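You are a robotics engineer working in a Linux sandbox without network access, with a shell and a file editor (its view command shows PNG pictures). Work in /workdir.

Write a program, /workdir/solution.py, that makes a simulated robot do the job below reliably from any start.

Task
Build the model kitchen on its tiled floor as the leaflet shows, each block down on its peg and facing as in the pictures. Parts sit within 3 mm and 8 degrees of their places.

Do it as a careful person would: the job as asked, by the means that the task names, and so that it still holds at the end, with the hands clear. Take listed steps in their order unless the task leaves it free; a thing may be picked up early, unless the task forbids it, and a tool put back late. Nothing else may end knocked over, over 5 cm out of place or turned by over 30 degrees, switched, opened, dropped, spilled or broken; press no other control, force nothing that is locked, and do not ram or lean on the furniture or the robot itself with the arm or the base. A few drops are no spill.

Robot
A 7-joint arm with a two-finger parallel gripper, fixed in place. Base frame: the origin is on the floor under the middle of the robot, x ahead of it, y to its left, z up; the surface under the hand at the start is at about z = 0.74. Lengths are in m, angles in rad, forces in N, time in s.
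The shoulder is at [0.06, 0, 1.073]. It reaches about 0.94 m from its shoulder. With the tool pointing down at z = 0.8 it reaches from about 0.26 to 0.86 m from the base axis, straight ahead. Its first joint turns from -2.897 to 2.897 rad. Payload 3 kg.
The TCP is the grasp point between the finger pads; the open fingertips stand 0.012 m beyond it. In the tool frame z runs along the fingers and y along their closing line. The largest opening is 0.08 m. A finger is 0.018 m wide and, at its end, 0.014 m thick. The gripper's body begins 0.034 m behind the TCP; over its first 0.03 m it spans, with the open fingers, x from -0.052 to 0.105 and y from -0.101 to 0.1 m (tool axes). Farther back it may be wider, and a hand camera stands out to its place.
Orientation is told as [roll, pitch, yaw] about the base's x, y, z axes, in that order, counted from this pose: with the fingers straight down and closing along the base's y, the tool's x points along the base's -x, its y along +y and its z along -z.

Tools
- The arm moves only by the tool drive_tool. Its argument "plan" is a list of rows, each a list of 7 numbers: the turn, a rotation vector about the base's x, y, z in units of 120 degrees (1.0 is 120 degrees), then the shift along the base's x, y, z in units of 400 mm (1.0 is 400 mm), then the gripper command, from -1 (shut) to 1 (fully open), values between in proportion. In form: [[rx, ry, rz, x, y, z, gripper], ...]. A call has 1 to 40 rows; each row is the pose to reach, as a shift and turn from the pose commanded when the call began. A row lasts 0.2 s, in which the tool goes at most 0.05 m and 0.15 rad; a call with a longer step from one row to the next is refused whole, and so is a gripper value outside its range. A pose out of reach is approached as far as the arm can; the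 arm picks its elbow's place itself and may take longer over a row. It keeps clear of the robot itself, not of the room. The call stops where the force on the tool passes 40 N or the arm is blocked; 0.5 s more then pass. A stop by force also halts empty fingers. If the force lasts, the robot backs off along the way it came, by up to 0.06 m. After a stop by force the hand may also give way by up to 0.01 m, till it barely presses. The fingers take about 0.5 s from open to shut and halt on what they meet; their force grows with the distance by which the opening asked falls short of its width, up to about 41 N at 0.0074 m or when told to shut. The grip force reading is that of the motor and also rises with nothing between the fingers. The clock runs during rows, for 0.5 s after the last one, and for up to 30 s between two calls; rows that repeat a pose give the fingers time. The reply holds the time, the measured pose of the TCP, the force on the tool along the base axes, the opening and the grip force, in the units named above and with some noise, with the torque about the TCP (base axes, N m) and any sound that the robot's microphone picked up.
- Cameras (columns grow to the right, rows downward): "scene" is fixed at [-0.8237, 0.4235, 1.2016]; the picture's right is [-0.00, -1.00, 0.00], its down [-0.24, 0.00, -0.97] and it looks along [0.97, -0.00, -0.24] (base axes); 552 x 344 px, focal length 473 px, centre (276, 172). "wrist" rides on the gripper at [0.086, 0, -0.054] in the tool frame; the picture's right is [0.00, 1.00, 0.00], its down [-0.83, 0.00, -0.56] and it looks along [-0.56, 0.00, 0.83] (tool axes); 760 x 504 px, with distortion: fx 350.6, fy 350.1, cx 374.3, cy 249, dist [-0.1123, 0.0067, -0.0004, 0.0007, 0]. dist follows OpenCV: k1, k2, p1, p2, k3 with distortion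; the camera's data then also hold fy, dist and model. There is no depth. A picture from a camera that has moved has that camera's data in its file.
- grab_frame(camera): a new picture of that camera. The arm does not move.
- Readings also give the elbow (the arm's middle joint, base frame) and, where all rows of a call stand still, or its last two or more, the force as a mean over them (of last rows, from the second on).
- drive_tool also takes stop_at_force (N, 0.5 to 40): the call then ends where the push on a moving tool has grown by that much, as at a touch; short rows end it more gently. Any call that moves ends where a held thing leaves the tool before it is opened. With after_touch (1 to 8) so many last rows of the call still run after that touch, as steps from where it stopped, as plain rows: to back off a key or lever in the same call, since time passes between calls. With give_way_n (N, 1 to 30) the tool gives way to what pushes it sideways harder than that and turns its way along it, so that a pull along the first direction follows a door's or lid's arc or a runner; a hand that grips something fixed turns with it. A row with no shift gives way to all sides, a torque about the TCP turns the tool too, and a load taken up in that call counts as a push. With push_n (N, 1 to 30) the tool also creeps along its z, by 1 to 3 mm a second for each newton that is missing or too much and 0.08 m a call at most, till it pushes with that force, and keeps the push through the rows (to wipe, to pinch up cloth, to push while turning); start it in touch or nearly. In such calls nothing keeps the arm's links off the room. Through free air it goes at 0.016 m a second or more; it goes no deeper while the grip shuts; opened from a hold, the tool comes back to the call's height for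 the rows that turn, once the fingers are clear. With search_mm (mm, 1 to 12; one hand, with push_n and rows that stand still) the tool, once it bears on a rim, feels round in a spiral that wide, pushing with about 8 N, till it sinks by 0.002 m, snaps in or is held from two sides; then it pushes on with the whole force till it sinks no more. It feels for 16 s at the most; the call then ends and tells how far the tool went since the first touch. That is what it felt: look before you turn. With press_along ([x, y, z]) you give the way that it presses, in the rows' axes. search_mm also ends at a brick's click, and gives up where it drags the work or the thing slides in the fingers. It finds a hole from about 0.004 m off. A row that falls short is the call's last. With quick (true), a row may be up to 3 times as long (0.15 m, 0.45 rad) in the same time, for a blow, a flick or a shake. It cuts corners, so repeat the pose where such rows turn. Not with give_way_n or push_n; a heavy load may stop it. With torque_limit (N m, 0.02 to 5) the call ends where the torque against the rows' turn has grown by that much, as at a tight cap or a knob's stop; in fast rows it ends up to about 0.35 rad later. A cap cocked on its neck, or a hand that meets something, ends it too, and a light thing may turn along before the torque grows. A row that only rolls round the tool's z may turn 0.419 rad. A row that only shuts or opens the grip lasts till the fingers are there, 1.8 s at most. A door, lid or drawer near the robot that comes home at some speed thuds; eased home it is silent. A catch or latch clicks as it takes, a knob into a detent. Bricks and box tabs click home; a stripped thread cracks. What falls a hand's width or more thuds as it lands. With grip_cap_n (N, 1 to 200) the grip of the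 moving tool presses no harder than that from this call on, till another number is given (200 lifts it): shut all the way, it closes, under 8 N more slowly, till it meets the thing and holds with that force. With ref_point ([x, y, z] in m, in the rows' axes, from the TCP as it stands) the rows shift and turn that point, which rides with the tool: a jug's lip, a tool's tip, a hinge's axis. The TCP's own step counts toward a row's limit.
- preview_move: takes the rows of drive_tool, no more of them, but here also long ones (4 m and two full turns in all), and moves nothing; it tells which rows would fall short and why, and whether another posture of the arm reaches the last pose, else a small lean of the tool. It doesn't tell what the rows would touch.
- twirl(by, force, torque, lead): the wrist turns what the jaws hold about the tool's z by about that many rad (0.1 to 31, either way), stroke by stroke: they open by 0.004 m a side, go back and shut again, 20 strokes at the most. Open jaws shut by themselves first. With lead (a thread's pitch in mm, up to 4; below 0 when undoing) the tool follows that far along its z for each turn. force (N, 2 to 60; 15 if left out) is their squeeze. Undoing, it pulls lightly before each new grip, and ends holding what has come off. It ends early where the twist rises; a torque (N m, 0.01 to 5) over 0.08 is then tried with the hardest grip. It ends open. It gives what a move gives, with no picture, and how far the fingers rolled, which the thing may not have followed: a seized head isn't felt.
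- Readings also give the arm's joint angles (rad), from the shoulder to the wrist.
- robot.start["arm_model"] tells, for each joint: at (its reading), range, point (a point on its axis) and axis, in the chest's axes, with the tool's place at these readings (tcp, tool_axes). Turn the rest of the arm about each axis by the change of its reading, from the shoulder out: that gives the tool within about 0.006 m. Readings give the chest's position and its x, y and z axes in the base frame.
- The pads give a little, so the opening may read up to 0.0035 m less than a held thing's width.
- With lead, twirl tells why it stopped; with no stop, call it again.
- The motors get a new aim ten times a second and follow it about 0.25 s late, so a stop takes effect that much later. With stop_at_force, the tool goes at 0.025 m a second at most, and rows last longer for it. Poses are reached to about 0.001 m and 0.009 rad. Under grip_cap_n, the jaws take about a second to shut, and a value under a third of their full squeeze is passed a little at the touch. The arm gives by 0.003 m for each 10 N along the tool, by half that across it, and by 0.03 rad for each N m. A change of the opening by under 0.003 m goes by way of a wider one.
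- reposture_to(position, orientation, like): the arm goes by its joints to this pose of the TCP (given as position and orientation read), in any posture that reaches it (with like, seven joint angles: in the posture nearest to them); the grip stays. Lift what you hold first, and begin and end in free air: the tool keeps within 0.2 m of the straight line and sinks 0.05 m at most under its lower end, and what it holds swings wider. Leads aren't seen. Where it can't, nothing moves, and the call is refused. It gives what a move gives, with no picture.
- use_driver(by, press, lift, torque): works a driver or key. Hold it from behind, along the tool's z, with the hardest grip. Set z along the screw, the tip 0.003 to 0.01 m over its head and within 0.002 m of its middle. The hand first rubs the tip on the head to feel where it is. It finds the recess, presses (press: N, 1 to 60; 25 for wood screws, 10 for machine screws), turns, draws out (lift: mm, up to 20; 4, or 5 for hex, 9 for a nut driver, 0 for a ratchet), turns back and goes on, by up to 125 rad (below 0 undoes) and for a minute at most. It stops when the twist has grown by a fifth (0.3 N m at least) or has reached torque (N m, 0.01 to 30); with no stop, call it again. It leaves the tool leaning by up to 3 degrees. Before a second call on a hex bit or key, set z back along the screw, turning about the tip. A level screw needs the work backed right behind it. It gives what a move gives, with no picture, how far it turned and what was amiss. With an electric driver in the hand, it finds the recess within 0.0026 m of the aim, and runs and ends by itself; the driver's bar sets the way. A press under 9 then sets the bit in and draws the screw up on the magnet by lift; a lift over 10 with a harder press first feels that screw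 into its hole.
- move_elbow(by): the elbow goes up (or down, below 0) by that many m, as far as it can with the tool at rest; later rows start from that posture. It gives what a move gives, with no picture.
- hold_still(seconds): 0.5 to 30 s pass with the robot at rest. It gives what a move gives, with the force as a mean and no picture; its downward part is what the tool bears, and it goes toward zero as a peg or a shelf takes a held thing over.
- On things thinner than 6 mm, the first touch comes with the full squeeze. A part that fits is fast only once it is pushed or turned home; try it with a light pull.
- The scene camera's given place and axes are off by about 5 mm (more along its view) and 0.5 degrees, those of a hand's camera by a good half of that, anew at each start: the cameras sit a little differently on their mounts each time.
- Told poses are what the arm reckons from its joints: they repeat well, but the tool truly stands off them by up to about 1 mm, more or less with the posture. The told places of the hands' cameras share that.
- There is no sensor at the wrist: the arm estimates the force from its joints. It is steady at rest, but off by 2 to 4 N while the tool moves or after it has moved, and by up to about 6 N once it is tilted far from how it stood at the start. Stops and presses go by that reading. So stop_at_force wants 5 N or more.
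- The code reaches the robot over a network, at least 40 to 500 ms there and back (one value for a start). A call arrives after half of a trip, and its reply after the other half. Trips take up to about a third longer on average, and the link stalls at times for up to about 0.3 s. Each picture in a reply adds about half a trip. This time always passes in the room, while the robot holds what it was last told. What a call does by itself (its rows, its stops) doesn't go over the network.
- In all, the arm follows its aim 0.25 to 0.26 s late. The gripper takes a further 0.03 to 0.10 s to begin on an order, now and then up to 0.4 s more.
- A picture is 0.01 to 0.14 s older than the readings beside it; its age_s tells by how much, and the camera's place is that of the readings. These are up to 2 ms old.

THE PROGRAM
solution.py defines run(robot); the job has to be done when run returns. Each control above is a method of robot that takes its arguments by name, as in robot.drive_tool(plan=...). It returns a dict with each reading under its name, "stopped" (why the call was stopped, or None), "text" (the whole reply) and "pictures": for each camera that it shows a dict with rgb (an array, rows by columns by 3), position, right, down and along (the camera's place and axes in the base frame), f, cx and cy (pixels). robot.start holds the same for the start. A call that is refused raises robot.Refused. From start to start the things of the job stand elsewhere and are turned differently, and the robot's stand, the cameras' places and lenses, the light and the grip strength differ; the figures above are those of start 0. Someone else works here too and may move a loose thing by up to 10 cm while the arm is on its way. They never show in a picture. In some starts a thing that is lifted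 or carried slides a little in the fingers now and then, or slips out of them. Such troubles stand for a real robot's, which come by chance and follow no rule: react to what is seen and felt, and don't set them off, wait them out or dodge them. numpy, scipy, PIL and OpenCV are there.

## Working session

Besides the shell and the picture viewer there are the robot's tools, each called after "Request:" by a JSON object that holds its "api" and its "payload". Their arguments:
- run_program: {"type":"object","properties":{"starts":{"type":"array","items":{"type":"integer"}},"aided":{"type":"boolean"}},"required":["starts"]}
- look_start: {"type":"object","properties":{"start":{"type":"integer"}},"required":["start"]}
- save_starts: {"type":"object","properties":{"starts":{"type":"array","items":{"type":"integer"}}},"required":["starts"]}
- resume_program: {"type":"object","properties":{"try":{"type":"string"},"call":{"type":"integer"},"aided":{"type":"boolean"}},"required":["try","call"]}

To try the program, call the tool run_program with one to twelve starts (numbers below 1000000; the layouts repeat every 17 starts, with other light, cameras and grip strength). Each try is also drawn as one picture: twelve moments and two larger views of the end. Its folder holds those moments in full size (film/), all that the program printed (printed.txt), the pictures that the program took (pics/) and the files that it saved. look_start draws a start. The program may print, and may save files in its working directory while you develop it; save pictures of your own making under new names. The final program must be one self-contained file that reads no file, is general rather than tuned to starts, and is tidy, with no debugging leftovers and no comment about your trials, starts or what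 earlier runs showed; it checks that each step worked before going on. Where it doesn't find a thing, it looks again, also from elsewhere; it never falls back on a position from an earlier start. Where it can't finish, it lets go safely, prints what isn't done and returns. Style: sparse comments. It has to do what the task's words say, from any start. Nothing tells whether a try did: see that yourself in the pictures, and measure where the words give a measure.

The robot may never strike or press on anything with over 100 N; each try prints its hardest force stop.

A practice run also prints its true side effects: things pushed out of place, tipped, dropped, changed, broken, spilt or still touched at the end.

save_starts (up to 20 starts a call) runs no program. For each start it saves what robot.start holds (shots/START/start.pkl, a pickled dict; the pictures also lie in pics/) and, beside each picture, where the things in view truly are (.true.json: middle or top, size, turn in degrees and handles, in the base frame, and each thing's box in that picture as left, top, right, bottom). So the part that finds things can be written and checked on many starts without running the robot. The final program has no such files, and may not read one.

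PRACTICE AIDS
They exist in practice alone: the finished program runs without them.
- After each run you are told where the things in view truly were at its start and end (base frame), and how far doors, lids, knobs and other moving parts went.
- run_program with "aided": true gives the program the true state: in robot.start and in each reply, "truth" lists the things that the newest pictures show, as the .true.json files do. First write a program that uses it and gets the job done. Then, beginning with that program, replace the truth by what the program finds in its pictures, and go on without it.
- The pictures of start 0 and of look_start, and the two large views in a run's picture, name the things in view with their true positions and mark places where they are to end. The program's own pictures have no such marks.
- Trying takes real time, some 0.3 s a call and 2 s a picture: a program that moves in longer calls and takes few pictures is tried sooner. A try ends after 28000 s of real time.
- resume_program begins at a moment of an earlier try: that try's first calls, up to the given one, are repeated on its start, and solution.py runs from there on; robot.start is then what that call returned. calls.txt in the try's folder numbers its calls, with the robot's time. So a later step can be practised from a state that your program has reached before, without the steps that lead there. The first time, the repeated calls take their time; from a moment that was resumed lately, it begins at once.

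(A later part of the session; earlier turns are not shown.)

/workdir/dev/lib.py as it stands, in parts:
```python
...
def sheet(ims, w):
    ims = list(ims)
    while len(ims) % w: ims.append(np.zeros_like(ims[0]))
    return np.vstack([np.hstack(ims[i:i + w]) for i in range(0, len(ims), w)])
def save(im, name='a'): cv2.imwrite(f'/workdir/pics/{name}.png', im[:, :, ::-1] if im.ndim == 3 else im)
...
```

```bash
cd /workdir; ls; ls src dev runs; wc -l src/* dev/*.py
```

```text
__pycache__
dev
pics
runs
shots
solution.py
src
start0
dev:
ba.py
basic.py
build.sh
cam.py
crops.py
e1.py
e2.py
e3.py
e4.py
e5.py
geom.py
lib.py
x004.npy
x005.npy
x12.npy

runs:
002_start1
003_start0
004_start12
005_start12
006_start0
006_start1
006_start2
006_start3
006_start4
006_start5
006_start6
006_start7
006_start8
007_start0
007_start12
007_start3
007_start8

src:
00_head.py
20_view.py
40_arm.py
  148 src/00_head.py
  167 src/20_view.py
   56 src/40_arm.py
   40 dev/ba.py
   32 dev/basic.py
   24 dev/cam.py
   22 dev/crops.py
   20 dev/e1.py
   22 dev/e2.py
   48 dev/e3.py
   26 dev/e4.py
   81 dev/e5.py
   53 dev/geom.py
   27 dev/lib.py
  766 total
```

```bash
cd /workdir; cat src/00_head.py src/20_view.py src/40_arm.py; cat dev/build.sh; cat dev/lib.py
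```

```text
"""Builds the model kitchen of the leaflet on its tiled floor."""
import itertools
import math

import cv2
import numpy as np
from scipy import ndimage
from scipy.spatial.transform import Rotation

cv2.setNumThreads(1)

MM = 0.001
UP = np.array([0.0, 0.0, 1.0])
CORNERS = np.array(list(itertools.product((-1.0, 1.0), repeat=3)))


# ---------------------------------------------------------------- geometry

def unit(v):
    return v / np.maximum(np.linalg.norm(v, axis=-1, keepdims=True), 1e-12)


def wrap(angle):
    return (angle + math.pi) % (2 * math.pi) - math.pi


def turn(w):
    return Rotation.from_rotvec(w).as_matrix()


def turn_z(angle):
    return turn(np.multiply.outer(angle, UP))


def turn_vector(R):
    return Rotation.from_matrix(R).as_rotvec()


def pose(R=np.eye(3), p=(0.0, 0.0, 0.0)):
    R, p = np.asarray(R), np.asarray(p)
    T = np.zeros(np.broadcast_shapes(R.shape[:-2], p.shape[:-1]) + (4, 4))
    T[..., :3, :3], T[..., :3, 3], T[..., 3, 3] = R, p, 1.0
    return T


def inverse(T):
    R = np.swapaxes(T[..., :3, :3], -1, -2)
    return pose(R, -(R @ T[..., :3, 3:])[..., 0])


def apply(T, points):
    return np.asarray(points) @ np.swapaxes(T[..., :3, :3], -1, -2) + (T[:3, 3] if T.ndim == 2 else T[..., None, :3, 3])


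def shifted(T, by):
    return pose(T[..., :3, :3], T[..., :3, 3] + by)


def twisted(T, step, about):
    """T turned by step[3:] about a point and then shifted by step[:3]."""
    R = turn(step[..., 3:])
    return pose(R, about + step[..., :3] - R @ about) @ T


def heading(T):
    return math.atan2(T[1, 0], T[0, 0])


def angle_between(A, B):
    return float(np.linalg.norm(turn_vector(A[:3, :3] @ B[:3, :3].T)))


class Boxes:
    """Oriented boxes: their poses (n, 4, 4) and half sizes (n, 3)."""

    def __init__(self, poses=(), halves=()):
        self.poses = np.reshape(poses, (-1, 4, 4))
        self.halves = np.reshape(halves, (-1, 3))

    @staticmethod
    def spanning(spans):
        spans = np.reshape(spans, (-1, 3, 2)) * MM
        return Boxes(pose(p=spans.mean(2)), np.abs(spans[..., 1] - spans[..., 0]) / 2)

    def __add__(self, other):
        return Boxes(np.concatenate([self.poses, other.poses]), np.concatenate([self.halves, other.halves]))

    def __len__(self):
        return len(self.halves)

    def __getitem__(self, index):
        return Boxes(self.poses[index], self.halves[index])

    def moved(self, T):
        return Boxes(T @ self.poses, self.halves)

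    def grown(self, by):
        return Boxes(self.poses, self.halves + by)

    def corners(self):
        return apply(self.poses, CORNERS * self.halves[:, None]).reshape(-1, 3)

    def local(self, points):
        return (points - self.poses[:, None, :3, 3]) @ self.poses[:, :3, :3]

    def contain(self, points):
        return (np.abs(self.local(points)) <= self.halves[:, None]).all(2).any(0)

    def hide(self, eye, points):
        """Which of the points lie behind or inside a box, as seen from the eye."""
        middle = points.mean(0)
        sight, to_box = middle - eye, self.poses[:, :3, 3] - eye
        along = np.clip(to_box @ sight / (sight @ sight), 0, 1)
        spread = np.linalg.norm(points - middle, axis=1).max()
        near = self[np.linalg.norm(to_box - along[:, None] * sight, axis=1) < spread + np.linalg.norm(self.halves, axis=1)]
        start = near.local(eye[None])
        step = 1 / (near.local(points) - start + 1e-12)
        centre, width = -start * step, np.abs(near.halves[:, None] * step)
        low, high = centre - width, centre + width
        enter = np.maximum(np.maximum(low[..., 0], low[..., 1]), low[..., 2])
        leave = np.minimum(np.minimum(high[..., 0], high[..., 1]), high[..., 2])
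        return ((enter < leave) & (enter < 1) & (leave > 0)).any(0)

    def clearance(self, placements, others, cap=0.03):
        """For each placement of these boxes, a lower bound of their distance from the others."""
        result = np.full(len(placements), cap)
        mine = placements[:, None] @ self.poses
        offset = others.local(mine[..., :3, 3].reshape(-1, 3))
        rough = np.linalg.norm(np.maximum(np.abs(offset) - others.halves[:, None], 0), axis=2)
        j, k = np.nonzero(rough < np.tile(np.linalg.norm(self.halves, axis=1), len(placements)) + cap)
        for s in range(0, len(j), 20000):
            jj, kk = j[s:s + 20000], k[s:s + 20000]
            R = np.swapaxes(others.poses[jj, :3, :3], 1, 2) @ mine.reshape(-1, 4, 4)[kk, :3, :3]
            t, a, b, A = offset[jj, kk], others.halves[jj], self.halves[kk % len(self)], np.abs(R)
            gap = np.maximum((np.abs(t) - a - (A @ b[..., None])[..., 0]).max(1),
                             (np.abs((t[:, None] @ R)[:, 0]) - b - (a[:, None] @ A)[:, 0]).max(1))
            u, v = [1, 2, 0], [2, 0, 1]
            cross = (np.abs(t[:, v, None] * R[:, u] - t[:, u, None] * R[:, v])
                     - a[:, u, None] * A[:, v] - a[:, v, None] * A[:, u]
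                     - b[:, None, u] * A[:, :, v] - b[:, None, v] * A[:, :, u])
            sine = np.sqrt(np.maximum(1 - R * R, 1e-9))
            gap = np.maximum(gap, np.where(sine > 0.02, cross / sine, -1.0).max((1, 2)))
            np.minimum.at(result, kk // len(self), gap)
        return result


def join(groups):
    return sum(groups, Boxes())


# ---------------------------------------------------------------- pictures

class View:
    """A picture with its camera. `mount` corrects the told place of the camera."""

    def __init__(self, picture, mount=np.eye(4), blind=Boxes()):
        self.rgb = np.ascontiguousarray(picture["rgb"], dtype=np.uint8)
        axes = Rotation.from_matrix(np.array([picture["right"], picture["down"], picture["along"]]).T).as_matrix()
        self.told = pose(axes, picture["position"])
        self.T = self.told @ mount
        self.focal = np.array([picture["f"], picture.get("fy", picture["f"])])
        self.centre = np.array([picture["cx"], picture["cy"]])
        self.dist = np.array(picture.get("dist", np.zeros(5)), dtype=float)
        self.size = np.array(self.rgb.shape[1::-1])
        self.free = np.ones(self.rgb.shape[:2], np.uint8)
        for box in blind.corners().reshape(-1, 8, 3):
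            outline = self.project(apply(self.told, (box[:, None] + box).reshape(-1, 3) / 2))
            cv2.fillConvexPoly(self.free, cv2.convexHull(np.clip(outline, -3000, 3000).astype(np.int32)), 0)

    @property
    def eye(self):
        return self.T[:3, 3]

    def project(self, points):
        q = (points - self.eye) @ self.T[:3, :3]
        depth = np.maximum(q[..., 2], 1e-4)
        x, y = np.clip(q[..., 0] / depth, -4, 4), np.clip(q[..., 1] / depth, -4, 4)
        k1, k2, p1, p2, k3 = self.dist
        r2 = x * x + y * y
        gain = 1 + r2 * (k1 + r2 * (k2 + r2 * k3)) + 2 * (p1 * y + p2 * x)
        return np.stack([x * gain + p2 * r2, y * gain + p1 * r2], -1) * self.focal + self.centre

    def slope(self, points):
        """How the pixel of each point changes as the point moves: (n, 2, 3)."""
        uv = self.project(points[:, None] + np.vstack([np.zeros(3), np.eye(3) * 1e-5]))
        return np.swapaxes(uv[:, 1:] - uv[:, :1], 1, 2) / 1e-5

    def rays(self, uv):
        K = np.array([[self.focal[0], 0, self.centre[0]], [0, self.focal[1], self.centre[1]], [0, 0, 1]])
        xy = cv2.undistortPointsIter(np.reshape(uv, (-1, 1, 2)).astype(float), K, self.dist, None, None, (3, 30, 1e-6))
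        return np.column_stack([xy[:, 0], np.ones(len(xy))]) @ self.T[:3, :3].T

    def on_level(self, uv, z):
        rays = self.rays(uv)
        return self.eye + rays * ((z - self.eye[2]) / np.minimum(rays[:, 2], -1e-3))[:, None]

    def lookup(self, image, uv):
        """The image's values at the nearest pixels, and 0 outside of it."""
        u, v = (uv[..., 0] + 0.5).astype(np.int32), (uv[..., 1] + 0.5).astype(np.int32)
        inside = (u >= 4) & (v >= 4) & (u < self.size[0] - 4) & (v < self.size[1] - 4)
        values = image[v * inside, u * inside]
        return values * inside.reshape(inside.shape + (1,) * (image.ndim - 2))

    def shows(self, uv):
        return self.lookup(self.free, uv) > 0

    def colours(self, uv):
        grid = np.reshape(uv, (len(uv), -1, 2)).astype(np.float32)
        values = cv2.remap(self.rgb, grid, None, cv2.INTER_LINEAR, borderMode=cv2.BORDER_REPLICATE)
        return values.reshape(uv.shape[:-1] + (3,)).astype(np.float32)

    def find_edges(self, points, tangents, thin, reach):
        """Searches across each model edge for an edge (or a thin dark line) in the picture.

        Returns the offsets in pixels, their strengths and how the offsets change as the points move."""
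        uv, slope = self.project(points), self.slope(points)
        along = unit((slope @ tangents[..., None])[..., 0])
        across = along[:, ::-1] * (-1, 1)
        steps = np.arange(-math.ceil(reach) - 3, math.ceil(reach) + 4)
        strip = (uv[:, None, None] + steps[:, None, None] * across[:, None, None]
                 + np.array([-2.0, 0.0, 2.0])[:, None] * along[:, None, None])
        profile = self.colours(strip).sum(2) / 3
        level = profile[:, 2:-2].sum(2) / 3
        contrast = np.linalg.norm(profile[:, 3:-1] - profile[:, 1:-3], axis=2)
        dip = np.maximum((profile[:, 4:] + profile[:, :-4]).sum(2) / 3 - 2 * level, 0)
        contrast = np.where(thin[:, None], dip, contrast)
        left, middle, right = contrast[:, :-2], contrast[:, 1:-1], contrast[:, 2:]
        offset = steps[3:-3] + np.clip(0.5 * (right - left) / np.maximum(2 * middle - left - right, 1e-6), -0.5, 0.5)
        ratio = (middle / (level[:, 1:-1] + 40) / 0.09) ** 2
        strength = ratio / (1 + ratio) * (middle >= left) * (middle >= right) * (np.abs(offset) <= reach)
        best = np.argmax(strength * ratio ** 0.1 * np.exp(-(offset / reach) ** 2), axis=1)
        rows = np.arange(len(best))
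        return offset[rows, best], strength[rows, best], (across[:, None] @ slope)[:, 0]


class Outline:
    """Sample points along the edges of a shape, with the faces that meet there."""

    def __init__(self, boxes, spacing, lines=(), counts=None):
        segments = []
        for T, half in zip(boxes.poses, boxes.halves):
            for a in range(3):
                for s, t in itertools.product((-1, 1), repeat=2):
                    n1, n2 = s * T[:3, (a + 1) % 3], t * T[:3, (a + 2) % 3]
                    middle = T[:3, 3] + n1 * half[(a + 1) % 3] + n2 * half[(a + 2) % 3]
                    if half[a] > 3.1 * MM:
                        segments.append((middle, T[:3, a] * half[a], n1, n2, False))
        for start, end, normal, thin in lines:
            start, end = np.array(start) * MM, np.array(end) * MM
            segments.append(((start + end) / 2, (end - start) / 2, normal, normal, thin))
        self.counts = counts or [max(2, round(2 * np.linalg.norm(s[1]) / spacing)) for s in segments]
        rows = [(middle + half * (1 - min(0.3, MM / np.linalg.norm(half))) * ((2 * k + 1) / n - 1), unit(half), n1, n2, thin, i)
                for i, ((middle, half, n1, n2, thin), n) in enumerate(zip(segments, self.counts)) for k in range(n)]
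        self.points, self.tangents, self.n1, self.n2, self.thin, self.edge = (np.array(column) for column in zip(*rows))
        self.solid = boxes.grown(-0.3 * MM)

    def visible(self, view, T, others=Boxes()):
        """Indices of the samples in sight, and which of those lie on the silhouette."""
        eye = apply(inverse(T), view.eye)
        sight = unit(eye - self.points)
        a, b = (sight * self.n1).sum(1), (sight * self.n2).sum(1)
        front, back = np.maximum(a, b), np.minimum(a, b)
        sliver = (back > 0) & (back < 0.1)
        index = np.flatnonzero((front > 0.1) & ~sliver & view.shows(view.project(apply(T, self.points))))
        if len(index):
            index = index[~(self.solid + others.moved(inverse(T))).hide(eye, self.points[index] + sight[index] * 0.6 * MM)]
        return index, back[index] < 0


def edge_rows(outline, T, view, index, reach, about):
    """Weighted linear equations for a small motion of T that brings its edges onto the picture's."""
    points = apply(T, outline.points[index])
    offset, strength, slope = view.find_edges(points, outline.tangents[index] @ T[:3, :3].T, outline.thin[index], reach)
    return np.hstack([slope, np.cross(points - about, slope)]), offset, strength


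def robust_step(J, offset, strength, scale, stiffness, pull):
    """Solves J step = offset, outliers aside, against springs that pull the step towards `pull`."""
    step = np.zeros(J.shape[1])
    for spread in (2.0, 1.3, 1.0, 1.0):
        weighted = J.T * (strength / (1 + ((offset - J @ step) / (scale * spread)) ** 2) ** 2)
        step = np.linalg.solve(weighted @ J + np.diag(stiffness), weighted @ offset + stiffness * pull)
    return step


LOOSE = np.array([0.02, 0.02, 0.02, 0.4, 0.4, 0.4])


def fit(outline, T, views, others=Boxes(), reaches=(6, 4, 3, 2), play=LOOSE):
    """Refines a pose on the edges in the views; `play` is how far each coordinate is expected to be off."""
    about = apply(T, outline.points.mean(0))
    total = np.zeros(6)
    for reach in reaches:
        seen = [(view, outline.visible(view, T, others)[0]) for view in views]
        rows = [edge_rows(outline, T, view, index, reach, about + total[:3]) for view, index in seen if len(index)]
        if not rows:
            break
        J, offset, strength = (np.concatenate(column) for column in zip(*rows))
        step = robust_step(J, offset, strength, 0.4 * reach, (0.5 * reach / play) ** 2, -total)
        T = twisted(T, step, about + total[:3])
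        total += step
    return T


def agreement(outline, T, views, others=Boxes(), reach=1.5):
    """The share of the edges in sight that the pictures bear out, and how much of them is in sight."""
    found = expected = 0.0
    for view in views:
        index, silhouette = outline.visible(view, T, others)
        if len(index):
            _, offset, strength = edge_rows(outline, T, view, index, reach + 0.5, T[:3, 3])
            weight = np.where(silhouette, 1.0, 0.5)
            found += weight @ (strength * np.exp(-0.5 * (offset / reach) ** 2))
            expected += weight.sum()
    return found / (expected + 1.0), expected


# ---------------------------------------------------------------- the arm

TOOL_DOWN = np.diag([-1.0, 1.0, -1.0])
CAMERA = pose(Rotation.from_matrix([[0, -0.826, -0.5637], [1, 0, 0], [0, -0.5637, 0.826]]).as_matrix(), (0.086, 0, -0.054))
WIDEST = 0.08


def between(A, B, step, angle):
    """Poses from A (left out) straight to B."""
    shift, w = B[:3, 3] - A[:3, 3], turn_vector(B[:3, :3] @ A[:3, :3].T)
    n = max(1, math.ceil(max(np.linalg.norm(shift) / step, np.linalg.norm(w) / angle)))
    f = np.arange(1, n + 1)[:, None] / n
    return pose(turn(f * w) @ A[:3, :3], A[:3, 3] + f * shift)


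class Arm:
    def __init__(self, robot):
        self.robot = robot
        self.grip = WIDEST
        self.mount = np.eye(4)
        self.read(robot.start)

    def read(self, reply):
        self.T = pose(Rotation.from_euler("xyz", reply["orientation"]).as_matrix() @ TOOL_DOWN, reply["position"])
        self.joints = np.array(reply["joint angles"])
        self.width = reply["width"]
        self.force = np.array(reply["contact_force"])
        self.stopped = reply["stopped"]
        self.reply = reply

    def rows(self, poses, start):
        turns = turn_vector(poses[:, :3, :3] @ start[:3, :3].T) / math.radians(120)
        grip = np.full(len(poses), np.clip(self.grip / 0.04 - 1, -1, 1))
        return np.column_stack([turns, (poses[:, :3, 3] - start[:3, 3]) / 0.4, grip]).tolist()

    def follow(self, path, step=0.04, **options):
        """Goes straight from pose to pose; False if the arm was stopped on the way."""
        path = [self.T] + list(path)
        todo = np.concatenate([between(A, B, step, min(0.13, 4 * step)) for A, B in zip(path, path[1:])])
        while len(todo):
            turned = np.linalg.norm(turn_vector(todo[:40, :3, :3] @ self.T[:3, :3].T), axis=1) > 2.8
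            n = int(np.argmax(turned)) if turned.any() else len(turned)
            self.read(self.robot.drive_tool(plan=self.rows(todo[:n], self.T), **options))
            if self.stopped or np.linalg.norm(self.T[:3, 3] - todo[n - 1, :3, 3]) > 0.008:
                return False
            todo = todo[n:]
        return True

    def set_grip(self, opening, **options):
        self.grip = opening
        self.read(self.robot.drive_tool(plan=self.rows(self.T[None], self.T), **options))

    def look(self):
        return View(self.robot.grab_frame(camera="wrist")["pictures"]["wrist"], self.mount)
#!/bin/bash
cd /workdir; cat src/*.py $1 > solution.py; python3 -m py_compile solution.py
import os
os.environ['OMP_NUM_THREADS']=os.environ['OPENBLAS_NUM_THREADS']='1'
import glob, json, pickle, sys, time
for _f in sorted(glob.glob('/workdir/src/*.py')):
    exec(compile(open(_f).read(), _f, 'exec'), globals())
np.set_printoptions(precision=4, suppress=True, linewidth=170)
def load_pic(png):
    d = json.load(open(png[:-4] + '.json')); d['rgb'] = cv2.imread(png)[:, :, ::-1].copy(); return d
def run_pics(run): return [load_pic(f) for f in sorted(glob.glob(f'/workdir/runs/{run}/pics/*wrist.png'))]
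def truth(s): return json.load(open(f'/workdir/shots/{s%17}/pics/000_scene.true.json'))['things']
def sheet(ims, w):
    ims = list(ims)
    while len(ims) % w: ims.append(np.zeros_like(ims[0]))
    return np.vstack([np.hstack(ims[i:i + w]) for i in range(0, len(ims), w)])
def save(im, name='a'): cv2.imwrite(f'/workdir/pics/{name}.png', im[:, :, ::-1] if im.ndim == 3 else im)
def rectify(view, T, xr, yr, res):
    U, V = np.meshgrid(np.arange(xr[0], xr[1], res), np.arange(yr[1], yr[0], -res))
    uv = view.project(apply(T, np.stack([U, V, 0 * U], -1))).astype(np.float32)
    return cv2.remap(view.rgb, uv, None, cv2.INTER_CUBIC)
def zoom(view, p, half, n=300, pts=None):
    c = view.project(np.array(p)); s = n / (2 * half * 350 / np.linalg.norm(p - view.eye))
    M = np.array([[-s, 0, n / 2 + s * c[0]], [0, -s, n / 2 + s * c[1]]])
    im = cv2.warpAffine(view.rgb, M, (n, n), flags=cv2.INTER_CUBIC)
    if pts is not None and len(pts):
        for q in view.project(pts) @ M[:, :2].T + M[:, 2]: cv2.circle(im, (int(q[0] + .5), int(q[1] + .5)), 1, (255, 0, 0), -1)
    return im
def mount_of(x): return pose(turn(x[:3]), x[3:6])
```

```bash
cd /workdir; cat dev/e5.py; cat runs/007_start12/calls.txt | tail -60; ls runs/007_start12 runs/007_start12/pics runs/007_start12/film; tail -20 runs/007_start12/printed.txt
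```

```text
import pickle
def run(robot):
    A = Arm(robot); TR = robot.start['truth']; log = []
    f = TR[0]; PL = pose(turn_z(math.radians(f['yaw'])), (*f['centre'][:2], .765))
    def down(yaw=0., tilt=0., roll=0.): return turn_z(yaw) @ turn([0, tilt, 0]) @ turn([roll, 0, 0]) @ TOOL_DOWN
    def rel(p, *a): return PL @ pose(down(*a), p)
    def snap(tag):
        r = robot.grab_frame(camera='wrist'); log.append((tag, r['pictures']['wrist'], A.T.copy(), A.width, r['truth'])); return r
    def note(tag): log.append((tag, A.reply['text'], A.stopped))
    def aim(eye, target, yaw):
        a = unit(np.array(target) - eye); r = np.array([-math.sin(yaw), math.cos(yaw), 0]); r = unit(r - a * (a @ r))
        return pose(np.array([r, np.cross(a, r), a]).T, eye) @ inverse(CAMERA)
    def high(T, z=.96): return pose(T[:3, :3], (*T[:2, 3], max(z, T[2, 3])))
    def goto(T, z=.96): A.follow([high(A.T, z), high(T, z), T])
    def thing(name, k=0):
        t = [t for t in TR if t['name'].startswith(name)][k]
        return pose(turn_z(math.radians(t['yaw'])), (*t['centre'][:2], t['foot_top_z'][0]))
    H = math.pi / 2
    def calib():
        for p, y in (((.06, 0, .19), 2 * H), ((0, -.06, .19), H), ((-.06, 0, .19), 0)):
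            goto(rel(p, y)); snap('cal')
        goto(rel((0, -.02, .24), H, .55)); snap('cal')
    who = (round(f['centre'][0], 3), round(f['centre'][1], 3))
    calib()
    if who == (.437, .338):
        for tilt, roll in ((0, 0), (-.6, 0), (-.8, 0), (-1., 0), (-1.15, 0), (-1.3, 0), (.3, 0), (.5, 0), (.7, 0), (.85, 0), (0, .5), (0, -.5), (0, .8), (0, -.8)):
            A.grip = 0.0
            T = rel((-.1 * math.sin(roll) * 0, .02 if tilt < 0 else 0.01, .075 + .03 * abs(roll)), H, tilt, roll)
            goto(T, .90); A.follow([shifted(T, (0, 0, -.1))], .01, stop_at_force=6); note(f'touch {tilt} {roll}')
            log.append(('T', tilt, roll, inverse(PL) @ A.T)); A.follow([T])
        goto(rel((0, 0, .15), H))
        for w in (.08, .05, .04, .024, .014, 0): A.set_grip(w); snap('fingers')
        A.set_grip(.08)
        up = np.array([0, .494, .869]); n = np.array([0, -.869, .494]); o = np.array([0, .255, -.018])
        for u, v in ((-.025, .03), (.06, .125), (.11, .18), (-.04, .18)):
            t = o + up * v + [u, 0, 0]
            for k in range(6):
                e = t + n * .095 + up * (.035 if v > .1 else .05) + [.002 * k, 0, .0007 * k]
                A.follow([PL @ aim(e + n * .03 * (k == 0), e + turn([-.32, 0, 0]) @ -n * 1 if False else e + turn([.42, 0, 0]) @ -n, H)] + [PL @ aim(e, e + turn([.42, 0, 0]) @ -n, H)], stop_at_force=8) if k == 0 and False else None
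                T = PL @ aim(t + n * .118 + up * .03 + [.002 * k, 0, .0007 * k], t + up * .03 + [.002 * k, 0, 0], H)
                A.follow([T]); snap(f'leaf {u} {v}')
    elif who == (.366, .338):
        P = thing('wide'); G = pose(down(0), (0, 0, .038))
        goto(shifted(P @ G, (0, 0, .05))); snap('pre'); A.follow([P @ G]); A.set_grip(0); note('grip')
        A.follow([shifted(A.T, (0, 0, .05))]); snap('held')
        goto(rel((.0205, .062, .038 + .04), 0)); snap('hover')
        for dx, dy in [(0, 0)] + [(d, 0) for d in (1, -1, 2, -2, 3, -3)] + [(0, d) for d in (1, -1, 2, -2, 3, -3)]:
            T = rel((.0205 + dx * MM, .062 + dy * MM, .038 + .010), 0)
            A.follow([T]); A.follow([T]); a = inverse(PL) @ A.T
            A.follow([shifted(T, (0, 0, -.014))], .002, stop_at_force=8); b = inverse(PL) @ A.T
            log.append(('ins', dx, dy, a[:3, 3], b[:3, 3], A.force, A.stopped)); A.follow([shifted(A.T, (0, 0, .012))])
        A.follow([rel((.0205, .062, .038 + .04), 0)]); snap('hover')
        A.follow([rel((.0205, .062, .038 + .01), 0)]); A.follow([rel((.0205, .062, .038 - .003), 0)], .002, stop_at_force=8); note('seat'); snap('seated')
        for d in ((.004, 0, 0), (-.008, 0, 0), (.004, 0, 0), (0, .004, 0), (0, -.008, 0), (0, .004, 0)):
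            for k in range(4):
                A.follow([shifted(A.T, PL[:3, :3] @ np.array(d) / 4)]); log.append(('side', (inverse(PL) @ A.T)[:3, 3], A.force @ PL[:3, :3]))
            snap('pushed')
        A.set_grip(.055); A.follow([shifted(A.T, (0, 0, .06))]); snap('released')
        P = thing('island', 1); A.set_grip(.026); G = pose(down(-H), (0, 0, .051 + .012))
        goto(shifted(P @ G, (0, 0, .03))); snap('pre'); A.follow([shifted(P @ G, (0, 0, -.004))], .003, stop_at_force=6); note('peg touch')
        A.follow([shifted(A.T, (0, 0, .001))]); note('up'); A.set_grip(0); note('grip')
        A.follow([shifted(A.T, (0, 0, .05))]); note('lift'); snap('held')
        goto(rel((-.0305, -.05, .063 + .04), H)); note('carried'); snap('hover')
        A.follow([rel((-.0305, -.05, .063 + .01), H)]); A.follow([rel((-.0305, -.05, .06), H)], .002, stop_at_force=8); note('seat')
        A.set_grip(.026); A.follow([shifted(A.T, (0, 0, .06))]); snap('released'); A.set_grip(.08)
        for name, p in (('tap', (.081, -.1285, -.025)), ('scale', (.185, -.0475, -.015)), ('top', (-.04, .159, -.015)), ('top', (.04, .159, -.015))):
            for yaw in (-.3, .7, 1.5, 2.3, 3.1) if name != 'top' else (1.2, 1.9):
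                goto(rel(np.array(p) + turn_z(yaw) @ [-.02, 0, .075], yaw), .0 if log[-1][0] == name else .93); snap(name)
    else:
        for t in TR[1:]:
            if t['tilt'] == 90 and np.hypot(*t['centre'][:2]) < .8:
                c = np.array(t['centre']); az = math.atan2(c[1], c[0] - .06)
                for k, v in enumerate((-1.6, -.8, 0, .8, 1.6, 2.4, 3.2)):
                    T = pose(down(az + v), c + turn_z(az + v) @ [-.045, 0, 0]); T[2, 3] = .845
                    if np.hypot(T[0, 3] - .06, T[1, 3]) > .77: continue
                    while abs(v - cur) > 2 if k == 0 and 'cur' in dir() else False:
                        cur -= 1.5; A.follow([high(pose(down(az + cur), A.T[:3, 3]))])
                    goto(T, .96 if k == 0 else 0); cur = v; snap(t['name'])
    pickle.dump(log, open('log.pkl', 'wb'))
74 113.9 s drive_tool
75 115.0 s drive_tool
76 116.1 s drive_tool
77 117.3 s drive_tool
78 117.7 s grab_frame
79 119.0 s drive_tool
80 120.1 s drive_tool
81 121.3 s drive_tool
82 122.4 s drive_tool
83 122.9 s grab_frame
84 124.2 s drive_tool
85 125.5 s drive_tool
86 126.6 s drive_tool
87 127.8 s drive_tool
88 128.2 s grab_frame
89 129.5 s drive_tool
90 130.6 s drive_tool
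91 131.8 s drive_tool
92 132.9 s drive_tool
93 133.3 s grab_frame
94 134.6 s drive_tool
95 135.7 s drive_tool
96 136.9 s drive_tool
97 138.0 s drive_tool
98 138.4 s grab_frame
99 139.8 s drive_tool
100 140.9 s drive_tool
101 142.0 s drive_tool
102 143.1 s drive_tool
103 143.5 s grab_frame
104 145.1 s drive_tool
105 146.3 s drive_tool
106 146.7 s grab_frame
107 148.3 s drive_tool
108 152.7 s drive_tool
109 153.1 s grab_frame
110 156.7 s drive_tool
111 157.8 s drive_tool
112 159.1 s drive_tool
113 160.5 s drive_tool
114 160.9 s grab_frame
115 164.6 s drive_tool
116 165.0 s grab_frame
117 166.3 s drive_tool
118 171.6 s drive_tool
119 173.0 s drive_tool
120 174.4 s drive_tool
121 174.8 s grab_frame
122 176.6 s drive_tool
123 182.1 s drive_tool
124 182.6 s grab_frame
125 185.7 s drive_tool
126 186.1 s grab_frame
127 189.0 s drive_tool
128 189.4 s grab_frame
129 192.4 s drive_tool
130 192.8 s grab_frame
131 195.7 s drive_tool
132 196.2 s grab_frame
133 202.8 s drive_tool
runs/007_start12:
calls.txt
film
film.png
pics
printed.txt
solution.py

runs/007_start12/film:
00_0s.png
01_19s.png
02_36s.png
03_48s.png
04_64s.png
05_81s.png
06_98s.png
07_115s.png
08_135s.png
09_153s.png
10_182s.png
11_203s.png

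runs/007_start12/pics:
000_scene.json
000_scene.png
000_wrist.json
000_wrist.png
002_wrist.json
002_wrist.png
005_wrist.json
005_wrist.png
008_wrist.json
008_wrist.png
010_wrist.json
010_wrist.png
014_wrist.json
014_wrist.png
018_wrist.json
018_wrist.png
021_wrist.json
021_wrist.png
088_wrist.json
088_wrist.png
092_wrist.json
092_wrist.png
098_wrist.json
098_wrist.png
104_wrist.json
104_wrist.png
110_wrist.json
110_wrist.png
115_wrist.json
115_wrist.png
121_wrist.json
121_wrist.png
127_wrist.json
127_wrist.png
130_wrist.json
130_wrist.png
134_wrist.json
134_wrist.png
139_wrist.json
139_wrist.png
142_wrist.json
142_wrist.png
148_wrist.json
148_wrist.png
152_wrist.json
152_wrist.png
154_wrist.json
154_wrist.png
156_wrist.json
156_wrist.png
159_wrist.json
159_wrist.png
161_wrist.json
161_wrist.png
Traceback (most recent call last):
  File "solution.py", line 441, in run
    goto(rel(np.array(p) + turn_z(yaw) @ [-.02, 0, .075], yaw), .0 if log[-1][0] == name else .93); snap(name)
    ~~~~^^^^^^^^^^^^^^^^^^^^^^^^^^^^^^^^^^^^^^^^^^^^^^^^^^^^^^^^^^^^^^^^^^^^^^^^^^^^^^^^^^^^^^^^^^
  File "solution.py", line 387, in goto
    def goto(T, z=.96): A.follow([high(A.T, z), high(T, z), T])
                        ~~~~~~~~^^^^^^^^^^^^^^^^^^^^^^^^^^^^^^^
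  File "solution.py", line 360, in follow
    self.read(self.robot.drive_tool(plan=self.rows(todo[:n], self.T), **options))
              ~~~~~~~~~~~~~~~~~~~~~^^^^^^^^^^^^^^^^^^^^^^^^^^^^^^^^^^^^^^^^^^^^^
Refused: row 1 steps farther than a row can; nothing moved
```

```bash
cd /workdir; cat > /tmp/a.py <<'E'
import sys; sys.path.insert(0,'dev')
from lib import *
ps=[134,139,142,148,152,154,156,159,161]
save(sheet([cv2.resize(cv2.imread(f'runs/007_start12/pics/{p:03d}_wrist.png')[::-1,::-1,::-1],(532,353)) for p in ps],3))
E
python3 /tmp/a.py; cat runs/007_start12/calls.txt | sed -n 1,30p
```

```text
1 5.0 s drive_tool
2 5.4 s grab_frame
3 9.6 s drive_tool
4 10.0 s grab_frame
5 14.2 s drive_tool
6 14.6 s grab_frame
7 18.8 s drive_tool
8 19.2 s grab_frame
9 25.4 s drive_tool
10 25.8 s grab_frame
11 27.4 s drive_tool
12 28.7 s drive_tool
13 30.1 s drive_tool
14 30.6 s grab_frame
15 34.6 s drive_tool
16 35.0 s grab_frame
17 36.3 s drive_tool
18 37.4 s drive_tool
19 39.8 s drive_tool
20 41.0 s drive_tool
21 42.1 s drive_tool
22 43.2 s drive_tool
23 45.7 s drive_tool
24 46.8 s drive_tool
25 48.1 s drive_tool
26 49.2 s drive_tool
27 50.9 s drive_tool
28 52.1 s drive_tool
29 53.2 s drive_tool
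30 54.3 s drive_tool
```

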